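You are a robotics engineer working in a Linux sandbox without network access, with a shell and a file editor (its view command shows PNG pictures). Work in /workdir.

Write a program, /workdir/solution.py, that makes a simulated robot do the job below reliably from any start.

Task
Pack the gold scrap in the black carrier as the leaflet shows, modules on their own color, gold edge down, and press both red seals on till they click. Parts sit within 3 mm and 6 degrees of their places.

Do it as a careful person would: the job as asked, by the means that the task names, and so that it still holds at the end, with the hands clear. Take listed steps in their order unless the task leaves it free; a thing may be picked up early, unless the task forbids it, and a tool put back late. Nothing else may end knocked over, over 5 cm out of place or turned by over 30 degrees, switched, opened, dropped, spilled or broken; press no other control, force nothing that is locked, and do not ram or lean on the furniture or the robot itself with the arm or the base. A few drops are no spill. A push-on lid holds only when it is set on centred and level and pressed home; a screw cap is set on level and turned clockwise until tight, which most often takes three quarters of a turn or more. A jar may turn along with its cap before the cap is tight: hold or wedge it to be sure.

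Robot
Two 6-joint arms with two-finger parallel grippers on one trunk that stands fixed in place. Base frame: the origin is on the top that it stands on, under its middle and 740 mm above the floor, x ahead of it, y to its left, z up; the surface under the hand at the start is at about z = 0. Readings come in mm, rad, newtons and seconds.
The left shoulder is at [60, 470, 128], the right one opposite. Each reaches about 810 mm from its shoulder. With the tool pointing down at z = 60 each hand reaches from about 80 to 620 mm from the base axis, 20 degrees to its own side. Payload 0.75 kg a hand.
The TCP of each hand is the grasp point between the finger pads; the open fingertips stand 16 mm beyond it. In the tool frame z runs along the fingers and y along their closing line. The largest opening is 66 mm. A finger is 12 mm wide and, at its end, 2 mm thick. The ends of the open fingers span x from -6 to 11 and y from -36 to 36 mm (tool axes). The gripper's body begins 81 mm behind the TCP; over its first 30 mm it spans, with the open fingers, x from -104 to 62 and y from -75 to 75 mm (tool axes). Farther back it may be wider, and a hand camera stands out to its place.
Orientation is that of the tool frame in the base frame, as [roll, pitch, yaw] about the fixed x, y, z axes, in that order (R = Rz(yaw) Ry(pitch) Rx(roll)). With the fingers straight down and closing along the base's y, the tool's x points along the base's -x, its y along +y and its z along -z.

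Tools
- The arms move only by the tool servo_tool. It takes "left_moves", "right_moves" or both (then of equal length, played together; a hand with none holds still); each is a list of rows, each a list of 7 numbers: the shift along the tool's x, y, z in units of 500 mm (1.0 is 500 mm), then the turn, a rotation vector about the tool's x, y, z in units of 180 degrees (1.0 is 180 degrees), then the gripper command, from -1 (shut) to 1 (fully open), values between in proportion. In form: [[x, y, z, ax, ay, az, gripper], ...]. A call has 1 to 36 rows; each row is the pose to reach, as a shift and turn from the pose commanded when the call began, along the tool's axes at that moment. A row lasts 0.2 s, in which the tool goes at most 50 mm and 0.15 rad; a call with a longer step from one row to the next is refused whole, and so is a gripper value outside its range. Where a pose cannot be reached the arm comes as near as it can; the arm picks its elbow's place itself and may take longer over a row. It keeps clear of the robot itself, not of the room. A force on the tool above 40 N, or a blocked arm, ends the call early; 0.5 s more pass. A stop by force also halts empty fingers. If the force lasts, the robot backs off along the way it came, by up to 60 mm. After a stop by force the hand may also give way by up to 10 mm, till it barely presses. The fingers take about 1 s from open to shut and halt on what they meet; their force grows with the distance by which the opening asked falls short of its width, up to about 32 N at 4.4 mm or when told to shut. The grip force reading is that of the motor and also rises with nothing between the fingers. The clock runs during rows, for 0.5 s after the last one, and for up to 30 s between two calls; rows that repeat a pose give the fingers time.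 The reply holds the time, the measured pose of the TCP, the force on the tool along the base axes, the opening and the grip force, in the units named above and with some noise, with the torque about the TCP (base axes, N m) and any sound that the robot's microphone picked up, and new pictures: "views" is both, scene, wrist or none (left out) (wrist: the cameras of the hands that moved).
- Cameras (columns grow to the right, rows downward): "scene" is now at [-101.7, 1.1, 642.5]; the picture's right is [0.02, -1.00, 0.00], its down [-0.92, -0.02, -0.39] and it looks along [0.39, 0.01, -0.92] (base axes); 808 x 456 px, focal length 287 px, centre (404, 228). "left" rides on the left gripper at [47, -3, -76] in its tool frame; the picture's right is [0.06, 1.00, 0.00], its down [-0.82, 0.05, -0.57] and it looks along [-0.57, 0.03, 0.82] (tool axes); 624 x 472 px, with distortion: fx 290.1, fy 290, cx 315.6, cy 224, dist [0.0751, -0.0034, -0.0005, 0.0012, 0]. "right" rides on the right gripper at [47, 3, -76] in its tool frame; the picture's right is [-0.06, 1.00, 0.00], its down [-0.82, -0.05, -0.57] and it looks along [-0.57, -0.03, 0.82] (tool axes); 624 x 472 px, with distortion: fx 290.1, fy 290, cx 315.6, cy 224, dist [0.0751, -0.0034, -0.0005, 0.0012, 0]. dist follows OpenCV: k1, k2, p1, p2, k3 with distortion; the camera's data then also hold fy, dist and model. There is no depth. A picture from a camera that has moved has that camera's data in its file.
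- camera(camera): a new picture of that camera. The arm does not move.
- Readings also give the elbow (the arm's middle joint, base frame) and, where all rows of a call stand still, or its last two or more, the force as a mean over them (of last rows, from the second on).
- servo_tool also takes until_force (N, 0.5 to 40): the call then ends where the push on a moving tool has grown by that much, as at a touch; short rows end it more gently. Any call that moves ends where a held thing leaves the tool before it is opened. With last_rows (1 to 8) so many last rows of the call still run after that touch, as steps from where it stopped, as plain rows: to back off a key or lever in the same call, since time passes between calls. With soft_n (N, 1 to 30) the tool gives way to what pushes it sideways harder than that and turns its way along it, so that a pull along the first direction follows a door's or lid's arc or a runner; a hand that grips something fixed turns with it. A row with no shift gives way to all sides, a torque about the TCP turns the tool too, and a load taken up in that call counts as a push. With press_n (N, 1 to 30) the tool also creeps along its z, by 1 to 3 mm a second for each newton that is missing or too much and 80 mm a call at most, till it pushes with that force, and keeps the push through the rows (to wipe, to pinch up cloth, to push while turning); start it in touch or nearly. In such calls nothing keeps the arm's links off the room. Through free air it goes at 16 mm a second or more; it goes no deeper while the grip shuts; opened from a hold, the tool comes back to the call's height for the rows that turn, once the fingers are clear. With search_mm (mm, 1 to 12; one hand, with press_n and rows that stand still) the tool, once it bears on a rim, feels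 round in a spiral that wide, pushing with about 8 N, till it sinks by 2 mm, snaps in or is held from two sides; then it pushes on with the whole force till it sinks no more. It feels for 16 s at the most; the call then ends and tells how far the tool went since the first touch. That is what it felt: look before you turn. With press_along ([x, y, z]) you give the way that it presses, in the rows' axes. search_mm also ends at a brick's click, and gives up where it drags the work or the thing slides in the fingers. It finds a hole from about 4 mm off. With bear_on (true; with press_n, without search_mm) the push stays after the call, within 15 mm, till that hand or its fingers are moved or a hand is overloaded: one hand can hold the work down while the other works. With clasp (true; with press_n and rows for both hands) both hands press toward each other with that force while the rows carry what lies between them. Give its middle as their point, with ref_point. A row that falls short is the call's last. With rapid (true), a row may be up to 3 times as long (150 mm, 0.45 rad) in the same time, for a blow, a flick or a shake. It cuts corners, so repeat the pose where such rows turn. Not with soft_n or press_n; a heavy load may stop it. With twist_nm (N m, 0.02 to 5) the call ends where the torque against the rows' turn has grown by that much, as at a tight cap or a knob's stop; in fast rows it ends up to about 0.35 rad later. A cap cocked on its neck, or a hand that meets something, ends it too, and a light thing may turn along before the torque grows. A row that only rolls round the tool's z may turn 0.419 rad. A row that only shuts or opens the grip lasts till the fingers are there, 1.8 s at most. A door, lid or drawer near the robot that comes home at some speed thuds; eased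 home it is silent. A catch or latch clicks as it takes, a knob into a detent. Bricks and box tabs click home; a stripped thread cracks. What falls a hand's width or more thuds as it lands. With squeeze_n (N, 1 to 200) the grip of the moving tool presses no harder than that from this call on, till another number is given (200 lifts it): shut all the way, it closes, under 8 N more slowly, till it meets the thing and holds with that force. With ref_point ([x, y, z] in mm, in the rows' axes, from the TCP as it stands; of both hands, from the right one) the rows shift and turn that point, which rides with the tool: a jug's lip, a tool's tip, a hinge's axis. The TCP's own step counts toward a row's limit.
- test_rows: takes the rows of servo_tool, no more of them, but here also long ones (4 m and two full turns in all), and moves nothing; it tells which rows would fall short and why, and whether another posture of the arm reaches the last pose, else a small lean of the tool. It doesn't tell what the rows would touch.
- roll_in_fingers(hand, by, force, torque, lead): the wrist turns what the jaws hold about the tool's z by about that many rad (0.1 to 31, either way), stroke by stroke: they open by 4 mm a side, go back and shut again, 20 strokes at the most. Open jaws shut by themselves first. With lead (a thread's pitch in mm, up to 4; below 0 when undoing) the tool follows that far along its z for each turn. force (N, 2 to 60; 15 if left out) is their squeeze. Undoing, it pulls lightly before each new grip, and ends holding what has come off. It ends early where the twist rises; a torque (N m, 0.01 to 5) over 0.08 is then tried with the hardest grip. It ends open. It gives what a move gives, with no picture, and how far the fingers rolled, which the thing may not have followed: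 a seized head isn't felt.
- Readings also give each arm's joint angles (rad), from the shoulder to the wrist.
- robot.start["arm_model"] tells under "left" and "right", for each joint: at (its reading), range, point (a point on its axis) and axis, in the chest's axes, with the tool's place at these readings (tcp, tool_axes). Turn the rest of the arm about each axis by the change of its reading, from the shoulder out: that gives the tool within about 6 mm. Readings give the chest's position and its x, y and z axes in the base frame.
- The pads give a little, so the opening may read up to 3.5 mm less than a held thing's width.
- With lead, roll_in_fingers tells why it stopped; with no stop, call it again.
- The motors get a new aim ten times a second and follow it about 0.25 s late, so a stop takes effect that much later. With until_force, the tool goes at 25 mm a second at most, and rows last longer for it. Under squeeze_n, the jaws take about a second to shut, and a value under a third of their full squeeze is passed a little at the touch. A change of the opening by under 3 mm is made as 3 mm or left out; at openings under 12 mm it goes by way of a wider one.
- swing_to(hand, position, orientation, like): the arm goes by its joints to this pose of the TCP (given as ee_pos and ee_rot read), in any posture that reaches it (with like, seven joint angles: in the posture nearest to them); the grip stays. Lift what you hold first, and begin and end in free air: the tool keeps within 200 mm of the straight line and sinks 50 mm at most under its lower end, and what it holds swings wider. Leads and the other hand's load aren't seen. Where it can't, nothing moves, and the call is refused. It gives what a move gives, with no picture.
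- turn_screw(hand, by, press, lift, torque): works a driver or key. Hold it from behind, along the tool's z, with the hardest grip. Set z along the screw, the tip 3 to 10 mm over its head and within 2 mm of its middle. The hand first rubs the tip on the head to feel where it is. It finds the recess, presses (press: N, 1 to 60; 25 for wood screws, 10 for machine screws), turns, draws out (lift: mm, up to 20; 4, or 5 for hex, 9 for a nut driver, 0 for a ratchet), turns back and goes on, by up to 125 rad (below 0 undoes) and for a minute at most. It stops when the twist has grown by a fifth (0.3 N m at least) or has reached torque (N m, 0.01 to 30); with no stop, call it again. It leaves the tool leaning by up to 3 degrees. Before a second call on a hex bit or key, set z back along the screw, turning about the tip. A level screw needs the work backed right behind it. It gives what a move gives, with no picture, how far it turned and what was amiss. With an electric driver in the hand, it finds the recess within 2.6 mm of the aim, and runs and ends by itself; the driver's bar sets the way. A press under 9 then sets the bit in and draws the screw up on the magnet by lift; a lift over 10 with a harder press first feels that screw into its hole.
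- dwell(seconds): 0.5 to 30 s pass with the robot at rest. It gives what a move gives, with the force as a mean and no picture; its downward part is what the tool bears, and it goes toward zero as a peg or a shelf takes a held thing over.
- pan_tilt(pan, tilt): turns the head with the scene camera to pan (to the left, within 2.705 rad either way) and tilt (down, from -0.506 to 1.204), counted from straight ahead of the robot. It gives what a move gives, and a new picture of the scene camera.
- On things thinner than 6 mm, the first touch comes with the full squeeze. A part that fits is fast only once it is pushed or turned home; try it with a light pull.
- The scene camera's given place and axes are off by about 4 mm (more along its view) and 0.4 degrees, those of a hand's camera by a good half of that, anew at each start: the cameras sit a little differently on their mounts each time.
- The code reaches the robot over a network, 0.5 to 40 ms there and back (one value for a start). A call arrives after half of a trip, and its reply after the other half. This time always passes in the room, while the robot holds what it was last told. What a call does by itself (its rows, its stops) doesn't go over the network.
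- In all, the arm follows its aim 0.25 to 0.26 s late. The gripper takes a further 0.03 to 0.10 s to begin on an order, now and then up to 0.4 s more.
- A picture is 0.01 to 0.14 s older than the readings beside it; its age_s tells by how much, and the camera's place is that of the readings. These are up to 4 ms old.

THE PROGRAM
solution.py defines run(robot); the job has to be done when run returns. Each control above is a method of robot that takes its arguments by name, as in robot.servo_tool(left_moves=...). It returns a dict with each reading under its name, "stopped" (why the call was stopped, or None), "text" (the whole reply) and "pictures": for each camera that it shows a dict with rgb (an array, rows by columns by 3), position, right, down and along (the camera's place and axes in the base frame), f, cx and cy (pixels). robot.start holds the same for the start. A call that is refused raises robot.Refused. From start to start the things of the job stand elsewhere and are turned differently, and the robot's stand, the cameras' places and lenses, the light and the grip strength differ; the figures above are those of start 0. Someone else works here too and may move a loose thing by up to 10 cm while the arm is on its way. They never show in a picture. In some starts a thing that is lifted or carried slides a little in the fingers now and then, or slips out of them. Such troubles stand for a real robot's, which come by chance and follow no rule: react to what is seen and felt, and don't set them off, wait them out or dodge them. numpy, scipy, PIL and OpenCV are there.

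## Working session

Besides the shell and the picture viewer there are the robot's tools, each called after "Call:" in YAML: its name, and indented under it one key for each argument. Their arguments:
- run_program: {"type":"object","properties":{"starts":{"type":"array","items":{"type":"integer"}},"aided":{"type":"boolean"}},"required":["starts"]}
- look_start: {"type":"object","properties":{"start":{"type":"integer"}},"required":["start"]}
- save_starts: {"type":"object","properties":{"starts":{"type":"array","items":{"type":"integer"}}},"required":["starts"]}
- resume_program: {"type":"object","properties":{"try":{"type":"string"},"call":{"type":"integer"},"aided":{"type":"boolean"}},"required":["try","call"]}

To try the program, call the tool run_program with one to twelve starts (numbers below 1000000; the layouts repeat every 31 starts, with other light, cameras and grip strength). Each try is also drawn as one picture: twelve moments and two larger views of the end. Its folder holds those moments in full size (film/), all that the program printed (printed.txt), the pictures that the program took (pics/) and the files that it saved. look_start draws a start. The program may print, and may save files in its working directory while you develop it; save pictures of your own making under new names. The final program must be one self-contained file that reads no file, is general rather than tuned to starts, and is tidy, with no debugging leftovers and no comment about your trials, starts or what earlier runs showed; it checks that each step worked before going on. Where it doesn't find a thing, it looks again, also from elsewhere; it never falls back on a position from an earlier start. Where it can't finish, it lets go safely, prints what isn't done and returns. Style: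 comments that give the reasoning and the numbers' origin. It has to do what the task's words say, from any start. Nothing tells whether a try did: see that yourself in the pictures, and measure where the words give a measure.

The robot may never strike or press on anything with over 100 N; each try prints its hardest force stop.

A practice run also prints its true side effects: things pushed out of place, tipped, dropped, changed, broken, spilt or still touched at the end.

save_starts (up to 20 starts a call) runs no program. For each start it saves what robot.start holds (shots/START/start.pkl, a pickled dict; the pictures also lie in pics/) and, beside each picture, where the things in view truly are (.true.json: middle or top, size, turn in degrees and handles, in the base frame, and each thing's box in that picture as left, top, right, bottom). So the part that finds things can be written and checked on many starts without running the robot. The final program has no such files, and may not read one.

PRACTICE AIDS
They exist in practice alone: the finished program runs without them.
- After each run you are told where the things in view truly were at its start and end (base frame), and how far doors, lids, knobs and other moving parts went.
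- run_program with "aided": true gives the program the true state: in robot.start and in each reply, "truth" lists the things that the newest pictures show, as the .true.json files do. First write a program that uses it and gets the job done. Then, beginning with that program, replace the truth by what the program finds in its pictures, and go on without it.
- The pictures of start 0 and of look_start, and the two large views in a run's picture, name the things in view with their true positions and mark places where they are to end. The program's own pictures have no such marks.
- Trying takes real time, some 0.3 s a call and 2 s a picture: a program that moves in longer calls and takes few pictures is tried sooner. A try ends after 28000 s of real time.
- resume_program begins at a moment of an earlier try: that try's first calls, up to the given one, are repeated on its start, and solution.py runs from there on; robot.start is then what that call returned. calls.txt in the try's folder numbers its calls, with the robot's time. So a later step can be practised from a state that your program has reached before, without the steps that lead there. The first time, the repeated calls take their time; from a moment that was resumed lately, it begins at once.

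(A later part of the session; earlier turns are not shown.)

```bash
cd /workdir && cat src/s3_vision.py
```

```text
# ----------------------------------------------------------------------------
# Estimation
# ----------------------------------------------------------------------------
# Standard deviations of a pose: x, y, z, then turns about x, y, z.
RESTING = np.array([6, 6, 0.2, 0.002, 0.002, 0.08])     # on a level support, place roughly known
PROPPED = np.array([6, 6, 6, 0.2, 0.2, 0.2])            # may lie askew
FIXED = np.full(6, 1e-4)


class Filter:
    """One Gaussian over all unknowns, which come in blocks of six."""

    def __init__(self, like=None):
        self.x, self.P = (like.x.copy(), like.P.copy()) if like else (np.zeros(0), np.zeros((0, 0)))

    def add(self, sigma):
        block = np.arange(6) + len(self.x)
        self.x, self.P = np.pad(self.x, (0, 6)), np.pad(self.P, (0, 6))
        self.loosen(block, sigma)
        return block

    def loosen(self, block, sigma):
        self.P[block, block] += np.square(sigma)

    def forget(self, block, sigma, keep=0.0):
        self.x[block] *= keep
        self.P[block] *= keep
        self.P[:, block] *= keep
        self.loosen(block, np.multiply(sigma, np.sqrt(1 - keep ** 2)))

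    def accept(self, fit):
        prior = self.P[np.ix_(fit.active, fit.active)]
        gain = np.linalg.solve(prior, self.P[fit.active]).T
        self.x = self.x + gain @ (fit.x - self.x)[fit.active]
        self.P = self.P - gain @ (prior - fit.covariance) @ gain.T
        self.P = (self.P + self.P.T) / 2


class Thing:
    """Something with a shape, on the table or riding on a parent (an arm or the carrier)."""

    def __init__(self, kalman, kind, T, sigma=RESTING, parent=None):
        self.kalman, self.kind, self.shape = kalman, kind, SHAPES[kind]
        self.block = kalman.add(sigma)
        self.base, self.parent = T, parent
        self.seat = None                # its pose in the carrier, once it is packed

    def put(self, T, sigma, parent=None):
        self.base, self.parent = T, parent
        self.kalman.forget(self.block, sigma)

    def local(self, x=None):
        return nudged(self.base, (self.kalman.x if x is None else x)[self.block])

    def world(self, x=None):
        return self.local(x) if self.parent is None else self.parent.world(x) @ self.local(x)

    def unknowns(self):
        return self.block if self.parent is None else np.r_[self.block, self.parent.unknowns()]


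def hidden(points, eye, boxes, grow):
    """Which points have one of the boxes between them and the eye."""
    ray = eye - points
    ray[abs(ray) < 1e-9] = 1e-9
    half = boxes[:, 3:] + grow
    a = (boxes[:, :3] - half - points[:, None]) / ray[:, None]
    b = (boxes[:, :3] + half - points[:, None]) / ray[:, None]
    enter, leave = np.minimum(a, b).max(2), np.maximum(a, b).min(2)
    return ((enter < leave) & (leave * norm(ray)[:, None] > 3) & (enter < 1)).any(1)


def camera_pose(picture):
    axes = np.array([picture["right"], picture["down"], picture["along"]]).T
    return pose(Rotation.from_matrix(axes).as_matrix(), picture["position"])


class View:
    """A picture, and the camera's pose as a function of the unknowns."""

    def __init__(self, picture, placed, unknowns):
        self.rgb = picture["rgb"].astype(np.float32)
        self.focal = np.array([picture["f"], picture.get("fy", picture["f"])])
        self.centre = np.array([picture["cx"], picture["cy"]])
        self.dist = picture.get("dist", np.zeros(5))
        self.world, self.unknowns = placed, unknowns
        self.free = np.ones(self.rgb.shape[:2], np.uint8)

    def project(self, points):
        xy = points[..., :2] / np.maximum(points[..., 2:], 1)
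        x, y = xy[..., 0], xy[..., 1]
        k1, k2, p1, p2 = self.dist[:4]
        r = np.minimum(x * x + y * y, 6)
        skew = np.stack([2 * p1 * x * y + p2 * (r + 2 * x * x), p1 * (r + 2 * y * y) + 2 * p2 * x * y], -1)
        return (xy * (1 + k1 * r + k2 * r * r)[..., None] + skew) * self.focal + self.centre

    def sample(self, image, uv, border=cv2.BORDER_REPLICATE):
        return cv2.remap(image, np.clip(uv, -1e4, 1e4).astype(np.float32), None, cv2.INTER_LINEAR, borderMode=border)

    def mask_fingers(self, mount, width):
        for side in (-1, 1):
            outline = np.vstack([np.linspace(a, b, 12) for a, b in zip(FINGER, FINGER[1:])])
            outline = np.vstack([[27, 60, -44], [27, 14, -44], outline])
            uv = self.project(apply(inv(mount), (outline + (0, width / 2, 0)) * (1, side, 1)))
            far = self.centre[0] + side * 700
            polygon = np.vstack([[far, uv[0, 1]], uv, [uv[-1, 0], 700], [far, 700]])
            cv2.fillPoly(self.free, [np.round(polygon).astype(np.int32)], 0)
        self.free = cv2.erode(self.free, np.ones((7, 7), np.uint8))

    def outline(self, shape, X, others=(), masked=True):
        """The edge samples that should show at pose X in the camera's frame; pixels; outward normals."""
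        rows = shape.samples
        eye = inv(X)[:3, 3]
        back = eye - rows[:, :3]
        rows = rows[((rows[:, 6:9] * back).sum(1) > 0) != ((rows[:, 9:12] * back).sum(1) > 0)]
        points = apply(X, rows[:, :3])
        uv = self.project(points)
        size = np.array(self.free.shape[::-1])
        keep = (points[:, 2] > 20) & (uv > 3).all(1) & (uv < size - 4).all(1)
        if masked:
            pixel = np.clip(np.round(uv).astype(int), 0, size - 1)
            keep &= self.free[pixel[:, 1], pixel[:, 0]] > 0
        if keep.any() and len(shape.boxes):
            keep[keep] = ~hidden(rows[keep, :3], eye, shape.boxes, -0.4)
        for Y, boxes in others:
            if keep.any():
                keep[keep] = ~hidden(apply(inv(Y), points[keep]), inv(Y)[:3, 3], boxes, 0.6)
        rows, uv = rows[keep], uv[keep]
        along = unit(self.project(apply(X, rows[:, :3] + 0.05 * rows[:, 3:6])) - uv)
        normal = np.c_[along[:, 1], -along[:, 0]]
        out = self.project(apply(X, rows[:, :3] + 0.05 * rows[:, 12:15])) - uv
        return rows, uv, normal * np.sign((out * normal).sum(1))[:, None]

    def edges(self, uv, normal, tint, reach):
        """How far along each normal the tint falls most, in pixels, and by how much it falls."""
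        steps = np.arange(-reach - 4, reach + 4.1, 0.5)
        line = uv[:, None] + steps[:, None] * normal[:, None]
        along = np.c_[-normal[:, 1], normal[:, 0]][:, None]
        profile = sum(self.sample(self.rgb, line + d * along) for d in (-1.3, 0, 1.3)) / 3
        smooth = gaussian_filter1d(profile, 1.5, axis=1)
        level = (np.log(smooth + 8) * tint[:, None]).sum(2)
        fall = np.minimum(level[:, 5:-11] - level[:, 11:-5], 1.0) * (1 - 0.3 * (steps[8:-8] / reach) ** 2)
        i, k = np.arange(len(uv)), fall.argmax(1) + 8
        # The logarithm would pull a blurred edge to its darker side, so the fine place comes
        # from the plain colour difference between the two sides.
        contrast = smooth[i, k - 4] - smooth[i, k + 4]
        slope = -(gaussian_filter1d(profile, 1.6, axis=1, order=1) * contrast[:, None]).sum(2)
        near = k[:, None] + np.arange(-3, 4)
        k = near[i, slope[i[:, None], near].argmax(1)]
        a, b, c = slope[i, k - 1], slope[i, k], slope[i, k + 1]
        fine = np.clip(0.5 * (a - c) / np.minimum(a - 2 * b + c, -1e-6), -1, 1)
        return steps[k] + 0.5 * fine, fall.max(1) * ((b >= a) & (b >= c))

    def table_colour(self):
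        logs, valid, _ = self.from_above(np.array([330.0, 0, 0]), 400, 8)
        logs = logs[valid] if valid.sum() > 50 else np.log(self.rgb[::8, ::8] + 8).reshape(-1, 3)
        colours = np.c_[logs[:, 0] - logs[:, 1], logs[:, 2] - logs[:, 1], logs.mean(1)]
        colours = colours[colours[:, 2] >= np.median(colours[:, 2])]    # the table is bright,
        colours = colours[colours[:, 1] <= np.median(colours[:, 1])]    # and yellower than paper or the lid
        return np.median(colours, 0)

    def from_above(self, middle, radius, cell):
        """The picture laid out on the level plane through middle: log colours, validity, points."""
        span = np.arange(-int(radius / cell), int(radius / cell) + 1) * cell
        grid = middle + np.stack([*np.meshgrid(span, span), np.zeros((len(span),) * 2)], -1)
        points = apply(inv(self.world()), grid)
        uv = self.project(points)
        blur = 0.5 * cell * self.focal[0] / norm(middle - self.world()[:3, 3])
        colours = self.sample(cv2.GaussianBlur(self.rgb, (0, 0), max(blur, 0.5)), uv)
        valid = (self.sample(self.free, uv, cv2.BORDER_CONSTANT) > 0) & (points[..., 2] > 20)
        return np.log(colours + 8), valid, grid


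class Fit:
    """The unknowns that best explain a thing's edges in a picture, given what was known before."""

    def __init__(self, kalman, view, thing, around, guess=None):
        self.view, self.thing, self.x = view, thing, kalman.x.copy()
        self.active = np.unique(np.r_[view.unknowns, thing.unknowns()])
        self.prior_x, self.covariance = kalman.x[self.active], kalman.P[np.ix_(self.active, self.active)]
        self.prior = np.linalg.inv(self.covariance)
        self.hits = self.share = self.surprise = 0
        rows, uv, normal = view.outline(thing.shape, self.relative(self.x) if guess is None
                                        else inv(view.world()) @ guess, masked=thing.kind != "fingers")
        self.expected = len(rows)
        if len(rows) < 6:
            return
        # Edges are sought as far as the filter's doubt reaches, then ever closer.
        jacobian = self.misses(rows, uv, normal)[1] @ self.chain()
        doubt = np.sqrt(((jacobian @ self.covariance) * jacobian).sum(1))
        reach = int(np.clip(2.5 * np.percentile(doubt, 80) + 2, 2, 16 if guess is None else 10))
        if guess is not None:
            self.solve(rows, uv, normal, 1000)
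        for _ in range(12):
            others = [(inv(view.world(self.x)) @ t.world(self.x), t.shape.boxes) for t in around if t is not thing]
            rows, uv, normal = view.outline(thing.shape, self.relative(self.x), others, thing.kind != "fingers")
            self.expected = len(rows)
            if len(rows) < 6:
                return
            offset, fall = view.edges(uv, normal, rows[:, 15:18], reach)
            clear = fall > 0.06         # about three times the grain of a dim picture
            miss = self.solve(rows[clear], (uv + offset[:, None] * normal)[clear], normal[clear], reach)
            if abs(miss + offset[clear]).max(initial=0) < reach / 4:
                if reach == 2:
                    break
                reach = reach // 2 + 1
        self.hits = int((abs(miss) < 0.9).sum())
        self.share = self.hits / (self.expected + 3)    # a mere scrap of outline counts less
        moved = self.x[self.active] - self.prior_x
        self.surprise = np.sqrt(moved @ self.prior @ moved)

    def relative(self, x):
        return inv(self.view.world(x)) @ self.thing.world(x)

    def chain(self):
        """How the thing's pose before the camera changes with each unknown."""
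        X = self.relative(self.x)
        return np.array([gap(self.relative(self.x + d), X) for d in np.eye(len(self.x))[self.active] * 1e-5]).T * 1e5

    def misses(self, rows, uv, normal):
        """How far the model's edges lie beyond the found ones, and how that changes with the pose."""
        X = self.relative(self.x)
        points = apply(X, rows[:, :3])
        miss = ((self.view.project(points) - uv) * normal).sum(1)
        by_point = np.stack([((self.view.project(points + d) - uv) * normal).sum(1) - miss
                             for d in np.eye(3) * 1e-3], 1) * 1e3
        return miss, np.c_[by_point, np.cross(points - X[:3, 3], by_point)]

    def solve(self, rows, uv, normal, reach):
        chain, line = self.chain(), rows[:, 18].astype(int)
        # Grain is 0.3 px a sample; light and blur shift a whole line by some 0.15 px.
        variance = 0.3 ** 2 + 0.15 ** 2 * np.bincount(line, minlength=1)[line]
        for tighter in (1, 2, 3, 4):
            miss, jacobian = self.misses(rows, uv, normal)
            jacobian = jacobian @ chain
            weight = 1 / (1 + (miss * tighter / (1.5 * reach)) ** 2) ** 2 / variance
            self.covariance = np.linalg.inv(self.prior + jacobian.T @ (jacobian * weight[:, None]))
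            self.x[self.active] -= self.covariance @ (self.prior @ (self.x[self.active] - self.prior_x)
                                                      + jacobian.T @ (weight * miss))
        return miss


def seeds(view, shape, height, middle, radius, around):
    """Where, on the level plane at this height, the shape's colour is densest; the best first."""
    cell = 2.0
    logs, valid, grid = view.from_above(np.r_[middle[:2], height], radius, cell)
    valid &= (grid[..., 0] > TABLE_X[0]) & (grid[..., 0] < TABLE_X[1]) & (abs(grid[..., 1]) < TABLE_Y)
    colours = np.stack([logs[..., 0] - logs[..., 1], logs[..., 2] - logs[..., 1], logs.mean(2)], -1)
    off = (colours - view.table_colour() - shape.colour) / shape.spread
    size = max(3, int(shape.blob / cell))
    density = cv2.GaussianBlur(np.exp(-0.5 * (off ** 2).sum(2)) * valid, (0, 0), size / 3.5)
    peaks = (density == maximum_filter(density, size // 2 + 1)) & (density > 0.08)
    points = grid[peaks][np.argsort(-density[peaks])]
    eye = view.world()[:3, 3]
    for thing in around:
        back = inv(thing.world())
        points = points[~hidden(apply(back, points), apply(back, eye), thing.shape.boxes, -1.0)]
    return points


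def match(view, shape, seed, turns, radius):
    """Slide the shape's outline, in each of these orientations, round a seed: best (score, pose)."""
    camera = view.world()
    eye = camera[:3, 3]
    cell = max(norm(seed - eye) / view.focal[0], shape.extent / 120, radius / 60)
    reach = int(radius / cell)
    logs, valid, _ = view.from_above(seed, radius + 1.7 * shape.extent + 8 * cell, cell)
    middle, levels, best = len(valid) // 2, {}, (0.0, shift(*seed) @ turns[0] @ shift(*-shape.anchor))

    def window(image, at):
        return image[at[1] - reach:at[1] + reach + 1, at[0] - reach:at[0] + reach + 1]

    def lay(points):
        return (eye + (points - eye) * ((seed[2] - eye[2]) / (points[:, 2] - eye[2]))[:, None] - seed)[:, :2] / cell

    for rotation in turns:
        T = shift(*seed) @ rotation @ shift(*-shape.anchor)
        rows, _, _ = view.outline(shape, inv(camera) @ T, masked=False)
        rows = rows[::len(rows) // 120 + 1]
        at = lay(apply(T, rows[:, :3]))
        along = unit(lay(apply(T, rows[:, :3] + 0.05 * rows[:, 3:6])) - at)
        normal = np.c_[along[:, 1], -along[:, 0]]
        normal *= np.sign(((lay(apply(T, rows[:, :3] + 0.05 * rows[:, 12:15])) - at) * normal).sum(1))[:, None]
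        ends = np.round(np.stack([at - 1.1 * normal, at + 1.8 * normal], 1)).astype(int) + middle
        score = np.zeros((2 * reach + 1,) * 2, np.float32)
        for (inner, outer), tint in zip(np.clip(ends, reach, 2 * middle - reach), rows[:, 15:18]):
            key = tint.tobytes()
            if key not in levels:
                levels[key] = np.where(valid, logs @ tint.astype(np.float32), np.nan) / shape.contrast
            fall = window(levels[key], inner) - window(levels[key], outer)
            score += np.fmin(np.fmax(fall, 0), 1)           # what the fingers hide counts nothing
        row, column = np.unravel_index(score.argmax(), score.shape)
        if score.max() / (len(rows) + 3) > best[0]:
            best = (score.max() / (len(rows) + 3), shift((column - reach) * cell, (row - reach) * cell) @ T)
    return best


def align(view, shape, T, radius, span):
    """The best match within radius of pose T and span degrees about the upright: coarse, then fine."""
    step = min(15.0, 500 / shape.extent)                    # turns the outline's ends by about 9 mm
    for _ in range(2):
        angles = np.arange(-(span // step), span // step + 1) * step * DEG
        turns = [turn(2, a) @ pose(T[:3, :3]) for a in angles]
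        score, T = match(view, shape, apply(T, shape.anchor), turns, radius)
        radius, span, step = 8 + 0.2 * radius, min(span, step), step / 3
    return score, T
```

```bash
cd /workdir && cat src/s4_arms.py src/s5_cell.py
```

```text
# ----------------------------------------------------------------------------
# The arms
# ----------------------------------------------------------------------------
JOINT_ERROR = np.full(6, 0.025)     # readings are off by up to 6 degrees in all, anew at each start
PLAY = np.array([0.7, 0.7, 0.7, 0.002, 0.002, 0.002])       # flex and backlash, which vary with posture
MOUNT_ERROR = np.array([2, 2, 2, 0.003, 0.003, 0.003])
SAG = np.array([0, 0.012, 0.008, 0, 0, 0])                  # shoulder and elbow rest below their aim
# Friction lets each joint stop anywhere within some 4 to 10 mrad of its aim.  Swung out by
# more than twice that and brought back, it always comes from one side and stops repeatably.
SWING = np.array([0.018, 0, 0, 0.025, 0.025, 0.03])
ROW_SHIFT, ROW_TURN, ROWS = 40.0, 0.11, 18                  # well inside servo_tool's limits


class Trouble(Exception):
    """A step did not work; it may be tried again."""


def gripper_balls(width):
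    """The gripper as balls (x, y, z, radius) in the tool frame; the radii include some leeway."""
    balls = [(x, y, -93, 24) for x in (-16, 16) for y in range(-60, 61, 20)]                 # rail
    balls += [(48, 0, -81, 21)]                                                              # camera
    balls += [(x, y, z, 24) for x, z in ((-60, -130), (-96, -121)) for y in (-17, 17)]       # bracket
    balls += [(0, 0, z, 50) for z in (-135, -170, -205)]                                     # wrist
    for height in (0, 3, 6, 10, 14, 19, 25, 32, 40, 50, 62, 76):   # the fingers taper to their tips
        half, thick, radius = min(5 + 0.4 * height, 29), min(2 + 0.435 * height, 26), 0.03 * height
        balls += [(TIP[0] + x, side * (width / 2 + y), TIP[2] - height, radius) for side in (-1, 1)
                  for x in np.linspace(-half, half, 4 if height < 12 else 6) for y in (0, thick)]
    return np.array(balls, float)


def moved_balls(T, balls):
    return np.c_[apply(T, balls[:, :3]), balls[:, 3]]


def arm_balls(shoulder, q):
    """Upper arm and forearm, which are about 70 mm thick."""
    upper = shift(*shoulder) @ turn(2, q[0]) @ turn(1, q[1])
    elbow = apply(upper, UPPER_ARM)
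    wrist = apply(upper @ shift(*UPPER_ARM) @ turn(1, q[2]), [0, 0, FOREARM])
    return np.c_[np.vstack([np.linspace(shoulder, elbow, 6)[3:], np.linspace(elbow, wrist, 6)[1:]]), np.full(8, 52)]


def strain(q):
    """How awkward a posture is: infinite beyond the joints' ranges, high with the arm stretched."""
    room = np.minimum(q - JOINT_MIN, JOINT_MAX - q)
    if room.min() < 0:
        return np.inf
    return (np.maximum(0, 1 - room / [0.2, 0.2, 0.6, 0.2, 0.2, 0.2]) ** 2) @ [2, 2, 6, 2, 2, 2]


class Arm:
    """One arm.  Poses are true ones; joint angles and aim are in terms of the readings."""

    def __init__(self, robot, kalman, side):
        self.robot, self.kalman, self.side = robot, kalman, side
        start = robot.start
        self.shoulder = np.add(start["chest position"], start["arm_model"][side]["point"][1])
        self.offsets, self.play, self.mount_error = kalman.add(JOINT_ERROR), kalman.add(PLAY), kalman.add(MOUNT_ERROR)
        self.q = None
        self.read(start)
        self.aim = forward(self.shoulder, self.q)
        self.mount = inv(self.aim) @ camera_pose(start["pictures"][side])
        self.fingers = Thing(kalman, "fingers", EYE, FIXED, self)
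        self.opening, self.lead, self.held, self.grasp = OPEN, -SAG, None, None
        self.parked = self.calibrated = False

    def read(self, reply):
        rot = Rotation.from_euler("xyz", reply[self.side + "_ee_rot"]).as_matrix()
        q = inverse(self.shoulder, pose(rot, reply[self.side + "_ee_pos"]))
        if self.q is not None:
            self.kalman.forget(self.play, PLAY, 0.99 * np.exp(-norm(q - self.q) / 0.5))
        self.q, self.width, self.reply = q, reply[self.side + "_width"], reply

    def world(self, x=None):
        x = self.kalman.x if x is None else x
        return nudged(forward(self.shoulder, self.q + x[self.offsets]), x[self.play])

    def unknowns(self):
        return np.r_[self.offsets, self.play]

    def camera_mount(self, x=None):
        return self.mount @ nudged(EYE, (self.kalman.x if x is None else x)[self.mount_error])

    def joints(self, T):
        """What the joints read with the tool truly at T."""
        return inverse(self.shoulder, nudged(T, -self.kalman.x[self.play])) - self.kalman.x[self.offsets]

    def balls(self, q, gripper):
        true = q + self.kalman.x[self.offsets]
        return np.vstack([moved_balls(forward(self.shoulder, true), gripper), arm_balls(self.shoulder, true)])

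    def send(self, aims, **options):
        """One servo_tool call through these aims."""
        steps = [inv(self.aim) @ T for T in aims]
        rows = [[*(D[:3, 3] / 500), *(rotvec(D) / np.pi), 2 * self.opening / OPEN - 1] for D in steps]
        self.read(self.robot.servo_tool(**{self.side + "_moves": np.array(rows).tolist()}, **options))
        self.aim, self.parked = aims[-1], False
        if self.reply["stopped"]:       # the robot then holds the place where it stands
            self.aim = forward(self.shoulder, self.q)
        return self.reply["stopped"]

    def follow(self, path, **options):
        """Move through these joint readings, in as many rows as it takes."""
        q, aims = inverse(self.shoulder, self.aim), []
        for goal in path:
            goal = np.clip(goal + self.lead, JOINT_MIN - 0.03, JOINT_MAX + 0.03)
            ends = [forward(self.shoulder, p) for p in np.linspace(q, goal, 5)]
            steps = np.array([gap(a, b) for a, b in zip(ends, ends[1:])])
            count = int(4 * max(norm(steps[:, :3]).max() / ROW_SHIFT, norm(steps[:, 3:]).max() / ROW_TURN)) + 1
            aims += [forward(self.shoulder, p) for p in np.linspace(q, goal, count + 1)[1:]]
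            q = goal
        for i in range(0, len(aims), ROWS):
            stopped = self.send(aims[i:i + ROWS], **options)
            if stopped:
                raise Trouble(f"the {self.side} arm was stopped: {stopped}")

    def glide(self, start, goal, step=3.0):
        """The joint path along a straight line, in rows of step mm."""
        d = gap(goal, start)
        count = int(np.ceil(max(norm(d[:3]), 100 * norm(d[3:])) / step - 1e-6))
        return [self.joints(nudged(start, d * (i + 1) / count)) for i in range(count)]

    def grip(self, opening):
        self.opening = min(opening, OPEN)
        self.send([self.aim])

    def approach(self, T, away, gain):
        """Back off from T, swing every joint to one side, and come in slowly."""
        far, near = self.joints(shift(*(40 * away)) @ T), shift(*(12 * away)) @ T
        back = [self.joints(shift(*(18 * away)) @ T)] if norm(gap(self.world(), T)[:3]) < 15 else []
        self.follow(back + [far, far + SWING, far + SWING, far, self.joints(near), self.joints(near)]
                    + self.glide(near, T))
        # Where the joints stop short this time, they will the next: lead them by as much.
        self.lead = self.lead + gain * np.clip(self.joints(T) - self.q, -0.02, 0.02)

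    def joint_readings(self, q):
        """All seven joints as the robot counts them: the third is fixed, the left arm is mirrored."""
        sign = -1 if self.side == "left" else 1
        return [sign * q[0], q[1], 0.0, q[2], sign * q[3], q[4], sign * q[5]]

    def park_pose(self):
        """Above the arm's own base, where it hides nothing on the table from the scene camera."""
        side = np.sign(self.shoulder[1])
        return shift(self.shoulder[0], self.shoulder[1], 260) @ turn(2, 0.3 * side) @ shift(190) @ DOWN

    def swing(self, T):
        angles = Rotation.from_matrix(T[:3, :3]).as_euler("xyz")
        self.read(self.robot.swing_to(hand=self.side, position=T[:3, 3].tolist(), orientation=angles.tolist(),
                                      like=np.array(self.joint_readings(inverse(self.shoulder, T))).tolist()))
        self.aim = forward(self.shoulder, self.q) if self.reply["stopped"] else T


class Obstacles:
    """The table, the things' boxes and the robot's own parts."""

    def __init__(self, placed_boxes, balls=np.zeros((0, 4))):
        self.balls = balls
        self.rot = np.concatenate([np.tile(T[:3, :3], (len(boxes), 1, 1)) for T, boxes in placed_boxes])
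        self.middle = np.vstack([apply(T, boxes[:, :3]) for T, boxes in placed_boxes])
        self.half = np.vstack([boxes[:, 3:] for _, boxes in placed_boxes])

    def clearance(self, balls, enough=20.0):
        points, radii = balls[:, :3], balls[:, 3]
        least = min(enough, (points[:, 2] - radii).min())
        reach = np.einsum("nij,nj->ni", abs(self.rot), self.half) + enough
        near = (abs(points[:, None] - self.middle) < reach + radii[:, None, None]).all(2)
        i, n = near.nonzero()
        if len(i):
            out = abs(np.einsum("kij,ki->kj", self.rot[n], points[i] - self.middle[n])) - self.half[n]
            least = min(least, (norm(np.maximum(out, 0)) + np.minimum(out.max(1), 0) - radii[i]).min())
        if len(self.balls):
            least = min(least, ball_clearance(balls, self.balls))
        return least


def ball_clearance(a, b):
    return (cdist(a[:, :3], b[:, :3]) - a[:, 3:] - b[:, 3]).min()


# ----------------------------------------------------------------------------
# The work cell: what is where, and how to move among it
# ----------------------------------------------------------------------------
HEAD_ERROR = np.array([4, 4, 6, 0.008, 0.008, 0.008])       # 4 mm and 0.4 degrees, as specified
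HEAD_TILT = 1.15                                            # shows the table from the trunk to its far edge
IN_GRIP = np.array([2, 0.3, 2, 0.006, 0.04, 0.004])         # the pads fix all but sliding and pivoting
STANDING = np.array([6, 6, 0.2, 0.04, 0.04, 0.08])          # a module can lean in its slot
TABLE_MIDDLE = np.array([320.0, 0, 0])


def lies(kind):
    """The ways a thing may wait to be picked up: (pose, doubt), the usual one first."""
    if kind in CHIP_HALF:   # on its foam block, tipped off the block's edge, or on the table
        tipped = shift(z=13) @ turn(0, 35 * DEG)
        return ([(shift(z=PEDESTAL_TOP), RESTING), (EYE, RESTING)]
                + [(turn(2, k * np.pi / 2) @ tipped, PROPPED) for k in range(4)])
    return [(EYE, RESTING)]


class Cell:
    def __init__(self, robot):
        self.robot, self.kalman = robot, Filter()
        self.arms = [Arm(robot, self.kalman, side) for side in ("left", "right")]
        self.head_error = self.kalman.add(HEAD_ERROR)
        self.things, self.carrier = [], None
        stand = Shape()
        stand.box(0, 0, 62, 62, 0, 700)
        for arm in self.arms:
            stand.box(*arm.shoulder[:2], 100, 100, 0, 25)
            stand.box(*arm.shoulder[:2], 60, 60, 0, 170)
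        self.fixtures = [(EYE, stand.boxes)]

    def other(self, arm):
        return self.arms[arm is self.arms[0]]

    def all(self, kind):
        return [t for t in self.things if t.kind == kind]

    def obstacles(self, without=(), beside=None):
        """Everything that is not in a hand; beside an arm, the other arm and its load as well."""
        placed = [(t.world(), t.shape.boxes) for t in self.things
                  if t not in without and (beside is None or t is not beside.held)]
        if beside is None:
            return Obstacles(self.fixtures + placed)
        other = self.other(beside)
        return Obstacles(self.fixtures + placed, other.balls(other.q, gripper_balls(other.width)))

    # -- moving ---------------------------------------------------------------
    def travel(self, arm, T):
        """Go to T by the lowest way that keeps clear of everything."""
        gripper = gripper_balls(max(arm.width, arm.opening))
        if arm.held:
            load = apply(arm.held.local(), arm.held.shape.surface(arm.held.shape.extent / 14 + 3))
            gripper = np.vstack([gripper, np.c_[load, np.zeros(len(load))]])
        obstacles, start, goal = self.obstacles(beside=arm), arm.world(), arm.joints(T)
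        ends = [obstacles.clearance(arm.balls(q, gripper)) for q in (arm.q, goal)]
        best = (-np.inf, None)
        for level, fold in ((0, 0), (130, 0), (170, 0), (0, 0.3), (170, 0.3), (240, 0), (240, 0.5), (320, 0.5)):
            a, b = (np.clip(arm.joints(raised(P, max(0, level - P[2, 3]))), JOINT_MIN, JOINT_MAX) for P in (start, T))
            middle = np.clip((a + b) / 2 + fold * np.array([0, -1, 0.7, 0, 0.3, 0]), JOINT_MIN, JOINT_MAX)
            path = [arm.q, a, middle, b, goal]
            steps = np.vstack([np.linspace(p, q, int(abs(q - p).max() / 0.03) + 2) for p, q in zip(path, path[1:])])
            # Near either end the way need only be as free as that end is.
            need = np.minimum(18, np.minimum(ends[0] + 80 * norm(steps - arm.q), ends[1] + 80 * norm(steps - goal)) - 2)
            spare = min(obstacles.clearance(arm.balls(q, gripper)) - n for q, n in zip(steps, need))
            if spare > best[0]:
                best = (spare, [q for p, q in zip(path, path[1:]) if norm(q - p) > 1e-3])
            if spare >= 0:
                break
        if best[0] < -12:
            raise Trouble(f"the {arm.side} arm has no free way")
        arm.follow(best[1])

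    def park(self, arm):
        if not arm.parked:
            self.travel(arm, arm.park_pose())
            arm.swing(arm.park_pose())      # an absolute pose, so the aim is known exactly again
            arm.parked = True

    # -- looking --------------------------------------------------------------
    def look(self, arm):
        picture = self.robot.camera(camera=arm.side)["pictures"][arm.side]
        view = View(picture, lambda x=None: arm.world(x) @ arm.camera_mount(x), np.r_[arm.unknowns(), arm.mount_error])
        if not arm.calibrated and arm.width > OPEN - 1:
            fit = Fit(self.kalman, view, arm.fingers, [])
            if fit.share > 0.6:
                self.kalman.accept(fit)
        view.mask_fingers(arm.camera_mount(), max(arm.width, 0))
        return view

    def overview(self, pan=0.0):
        """A picture from the head, with the empty hands out of the way."""
        for arm in self.arms:
            if not arm.held:
                self.park(arm)
        picture = self.robot.pan_tilt(pan=pan, tilt=HEAD_TILT)["pictures"]["scene"]
        given = camera_pose(picture)
        return View(picture, lambda x=None: given @ nudged(EYE, (self.kalman.x if x is None else x)[self.head_error]),
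                    self.head_error)

    def viewpoint(self, point, distance, arms=None, unlike=()):
        """The easiest (arm, pose) with the point in sight above the fingers, not near earlier poses."""
        options, obstacles, gripper = [], self.obstacles(), gripper_balls(OPEN)
        sight = shift(0.3 * distance - 47, 0, 76 - 0.95 * distance)     # 17 degrees off the tool's axis
        for arm in arms or self.arms:
            for heading, lean in itertools.product(np.arange(0, 360, 20) * DEG, np.array([0, 15, 30, 45]) * DEG):
                T = shift(*point) @ turn(2, heading) @ DOWN @ turn(1, -lean) @ sight
                q = arm.joints(T)
                cost = strain(q) + 2 * lean + 0.3 * norm(q - arm.q) + arm.parked
                if cost < np.inf and all(norm(rotvec(inv(P) @ T)) > 0.7 for P in unlike):
                    options.append((cost, arm, T))
        for _, arm, T in sorted(options, key=lambda option: option[0]):
            eye = apply(T, arm.mount[:3, 3])
            if (obstacles.clearance(arm.balls(arm.joints(T), gripper)) >= 15
                    and obstacles.clearance(np.c_[np.linspace(eye, point, 30)[:-8], np.zeros(22)]) > 0):
                return arm, T
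        raise Trouble("no hand camera can get a view of the place")

    def look_at(self, point, distance, arms=None, unlike=()):
        arm, T = self.viewpoint(point, distance, arms, unlike)
        if not self.other(arm).held:
            self.park(self.other(arm))
        arm.opening = OPEN
        self.travel(arm, T)
        return arm, self.look(arm)

    def track(self, view, thing, radius=15.0, enough=0.5):
        """Refine a thing that should be in view; if it fits badly there, also try round about."""
        fit, certain = Fit(self.kalman, view, thing, self.things), self.kalman.P.copy()
        if fit.share < 0.85 and fit.expected >= 20 and radius and thing.parent is None:
            guess = align(view, thing.shape, thing.world(), radius, min(10, thing.shape.period / 2))[1]
            self.kalman.loosen(thing.block, RESTING)
            shifted = Fit(self.kalman, view, thing, self.things, guess)
            if shifted.hits > 1.2 * fit.hits + 3 and shifted.share > enough:
                fit = shifted
            else:
                self.kalman.P = certain
        if fit.share > enough:
            self.kalman.accept(fit)
        return fit.share > enough

    def detect(self, view, thing, middle, radius, enough=0.55):
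        """Seek a thing of this kind that is not yet accounted for, and place the thing there."""
        shape, others = thing.shape, [t for t in self.things if t is not thing]
        taken = Obstacles(self.fixtures + [(t.world(), t.shape.boxes) for t in others])
        best, ways = (0, None), lies(thing.kind)
        for seed in seeds(view, shape, apply(ways[0][0], shape.anchor)[2], middle, radius, others)[:8]:
            eye = view.world()[:3, 3]
            for rank, (lie, doubt) in enumerate(ways):
                anchor = apply(lie, shape.anchor)
                on_ray = eye + (seed - eye) * (anchor[2] - eye[2]) / (seed[2] - eye[2])
                _, T = align(view, shape, shift(*(on_ray - anchor)) @ lie, max(8, 0.55 * shape.blob), shape.period / 2)
                if taken.clearance(np.r_[apply(T, shape.boxes[0, :3]), 0][None]) < 2:
                    continue
                trial = Filter(self.kalman)
                fit = Fit(trial, view, Thing(trial, thing.kind, T, doubt), others)
                score = fit.share - 0.08 * (rank > 0)       # the other ways have more freedom to fit
                if score > best[0]:
                    best = (score, T, doubt)
            if best[0] > 0.8:
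                break
        if best[0] < enough:
            return False
        thing.put(*best[1:])
        self.kalman.accept(Fit(self.kalman, view, thing, others))
        if thing not in self.things:
            self.things.append(thing)
        return True

    def hunt(self, thing, near):
        """Look for a thing with the hand cameras, from close to a place outward over the whole table."""
        spots = [np.array([x, y, 0.0]) for x in (120, 320, 520) for y in range(-500, 501, 200)]
        for spot in [near, near] + sorted(spots, key=lambda s: norm(s - near)):
            try:
                _, view = self.look_at(spot, 260, unlike=[arm.world() for arm in self.arms if spot is near])
            except Trouble:
                continue
            if self.detect(view, thing, spot, 220):
                return True
        return False

    def find(self, thing, near):
        """Find a thing anew: from the head, from the head turned aside, and then from the hands."""
        for pan in (0, 0.35 * np.sign(near[1] + 1e-6)):
            if self.detect(self.overview(pan), thing, TABLE_MIDDLE, TABLE_Y):
                return
        if not self.hunt(thing, near):
            raise Trouble(f"the {thing.kind} is nowhere to be seen")

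    # -- the first survey -----------------------------------------------------
    def survey(self):
        for arm in self.arms:
            arm.swing(arm.park_pose())
            arm.parked = True
        view, missing = self.overview(), []
        for kind in ("carrier", "leaflet", "rack", "lid", "bar", "seal", "seal") + 2 * ("large chip",):
            thing = Thing(self.kalman, kind, EYE)
            if not self.detect(view, thing, TABLE_MIDDLE, TABLE_Y, 0.45):
                missing.append(thing)
        for thing in missing:
            self.find(thing, TABLE_MIDDLE)
        self.carrier = self.all("carrier")[0]
        for arm in self.arms:
            self.calibrate(arm)
        self.survey_rack()
        self.survey_chips()

    def calibrate(self, arm):
        """Two views of the carrier tell most of what this arm's readings are off by."""
        seen = []
        for radius in (60, 20, 20, 20):
            _, view = self.look_at(self.carrier.world()[:3, 3], 300, [arm], seen)
            if self.track(view, self.carrier, radius, 0.7):
                seen.append(arm.world())
            else:
                self.find(self.carrier, self.carrier.world()[:3, 3])
            if len(seen) == 2:
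                arm.calibrated = True
                return
        raise Trouble(f"the {arm.side} camera does not see the carrier")

    def survey_rack(self):
        rack, seen = self.all("rack")[0], []
        for _ in range(3):
            arm, view = self.look_at(rack.world()[:3, 3], 220, unlike=seen)
            seen.append(arm.world())
            self.track(view, rack, 25, 0.3)
            for y in RACK_Y:
                T = rack.world() @ shift(0, y, RACK_FLOOR)
                if all(norm(t.world()[:3, 3] - T[:3, 3]) > 12 for t in self.things if t.kind in MODULES):
                    score, T, kind = max(((*align(view, SHAPES[kind], T, 8, 3), kind) for kind in MODULES),
                                         key=lambda option: option[0])
                    module = Thing(self.kalman, kind, T, STANDING)
                    if score > 0.3 and self.track(view, module, 0, 0.35):
                        self.things.append(module)
            if all(len(self.all(kind)) == 3 for kind in MODULES):
                break
        self.things.remove(rack)
        self.fixtures.append((rack.world(), rack.shape.boxes))

    def survey_chips(self):
        """The head sees the small chips poorly, but they wait among the large ones."""
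        near = np.mean([t.world()[:3, 3] for t in self.all("large chip")], 0)
        for _ in range(2):
            if not self.hunt(Thing(self.kalman, "small chip", EYE), near):
                raise Trouble("a small chip is nowhere to be seen")
        for kind in CHIP_HALF:      # the foam blocks stay when the chips have left
            self.fixtures += [(shift(*t.world()[:2, 3]), np.array([[0, 0, 2, 40, 45, 2], [0, 0, 8, 11, 11, 7.5]]))
                              for t in self.all(kind)]
```

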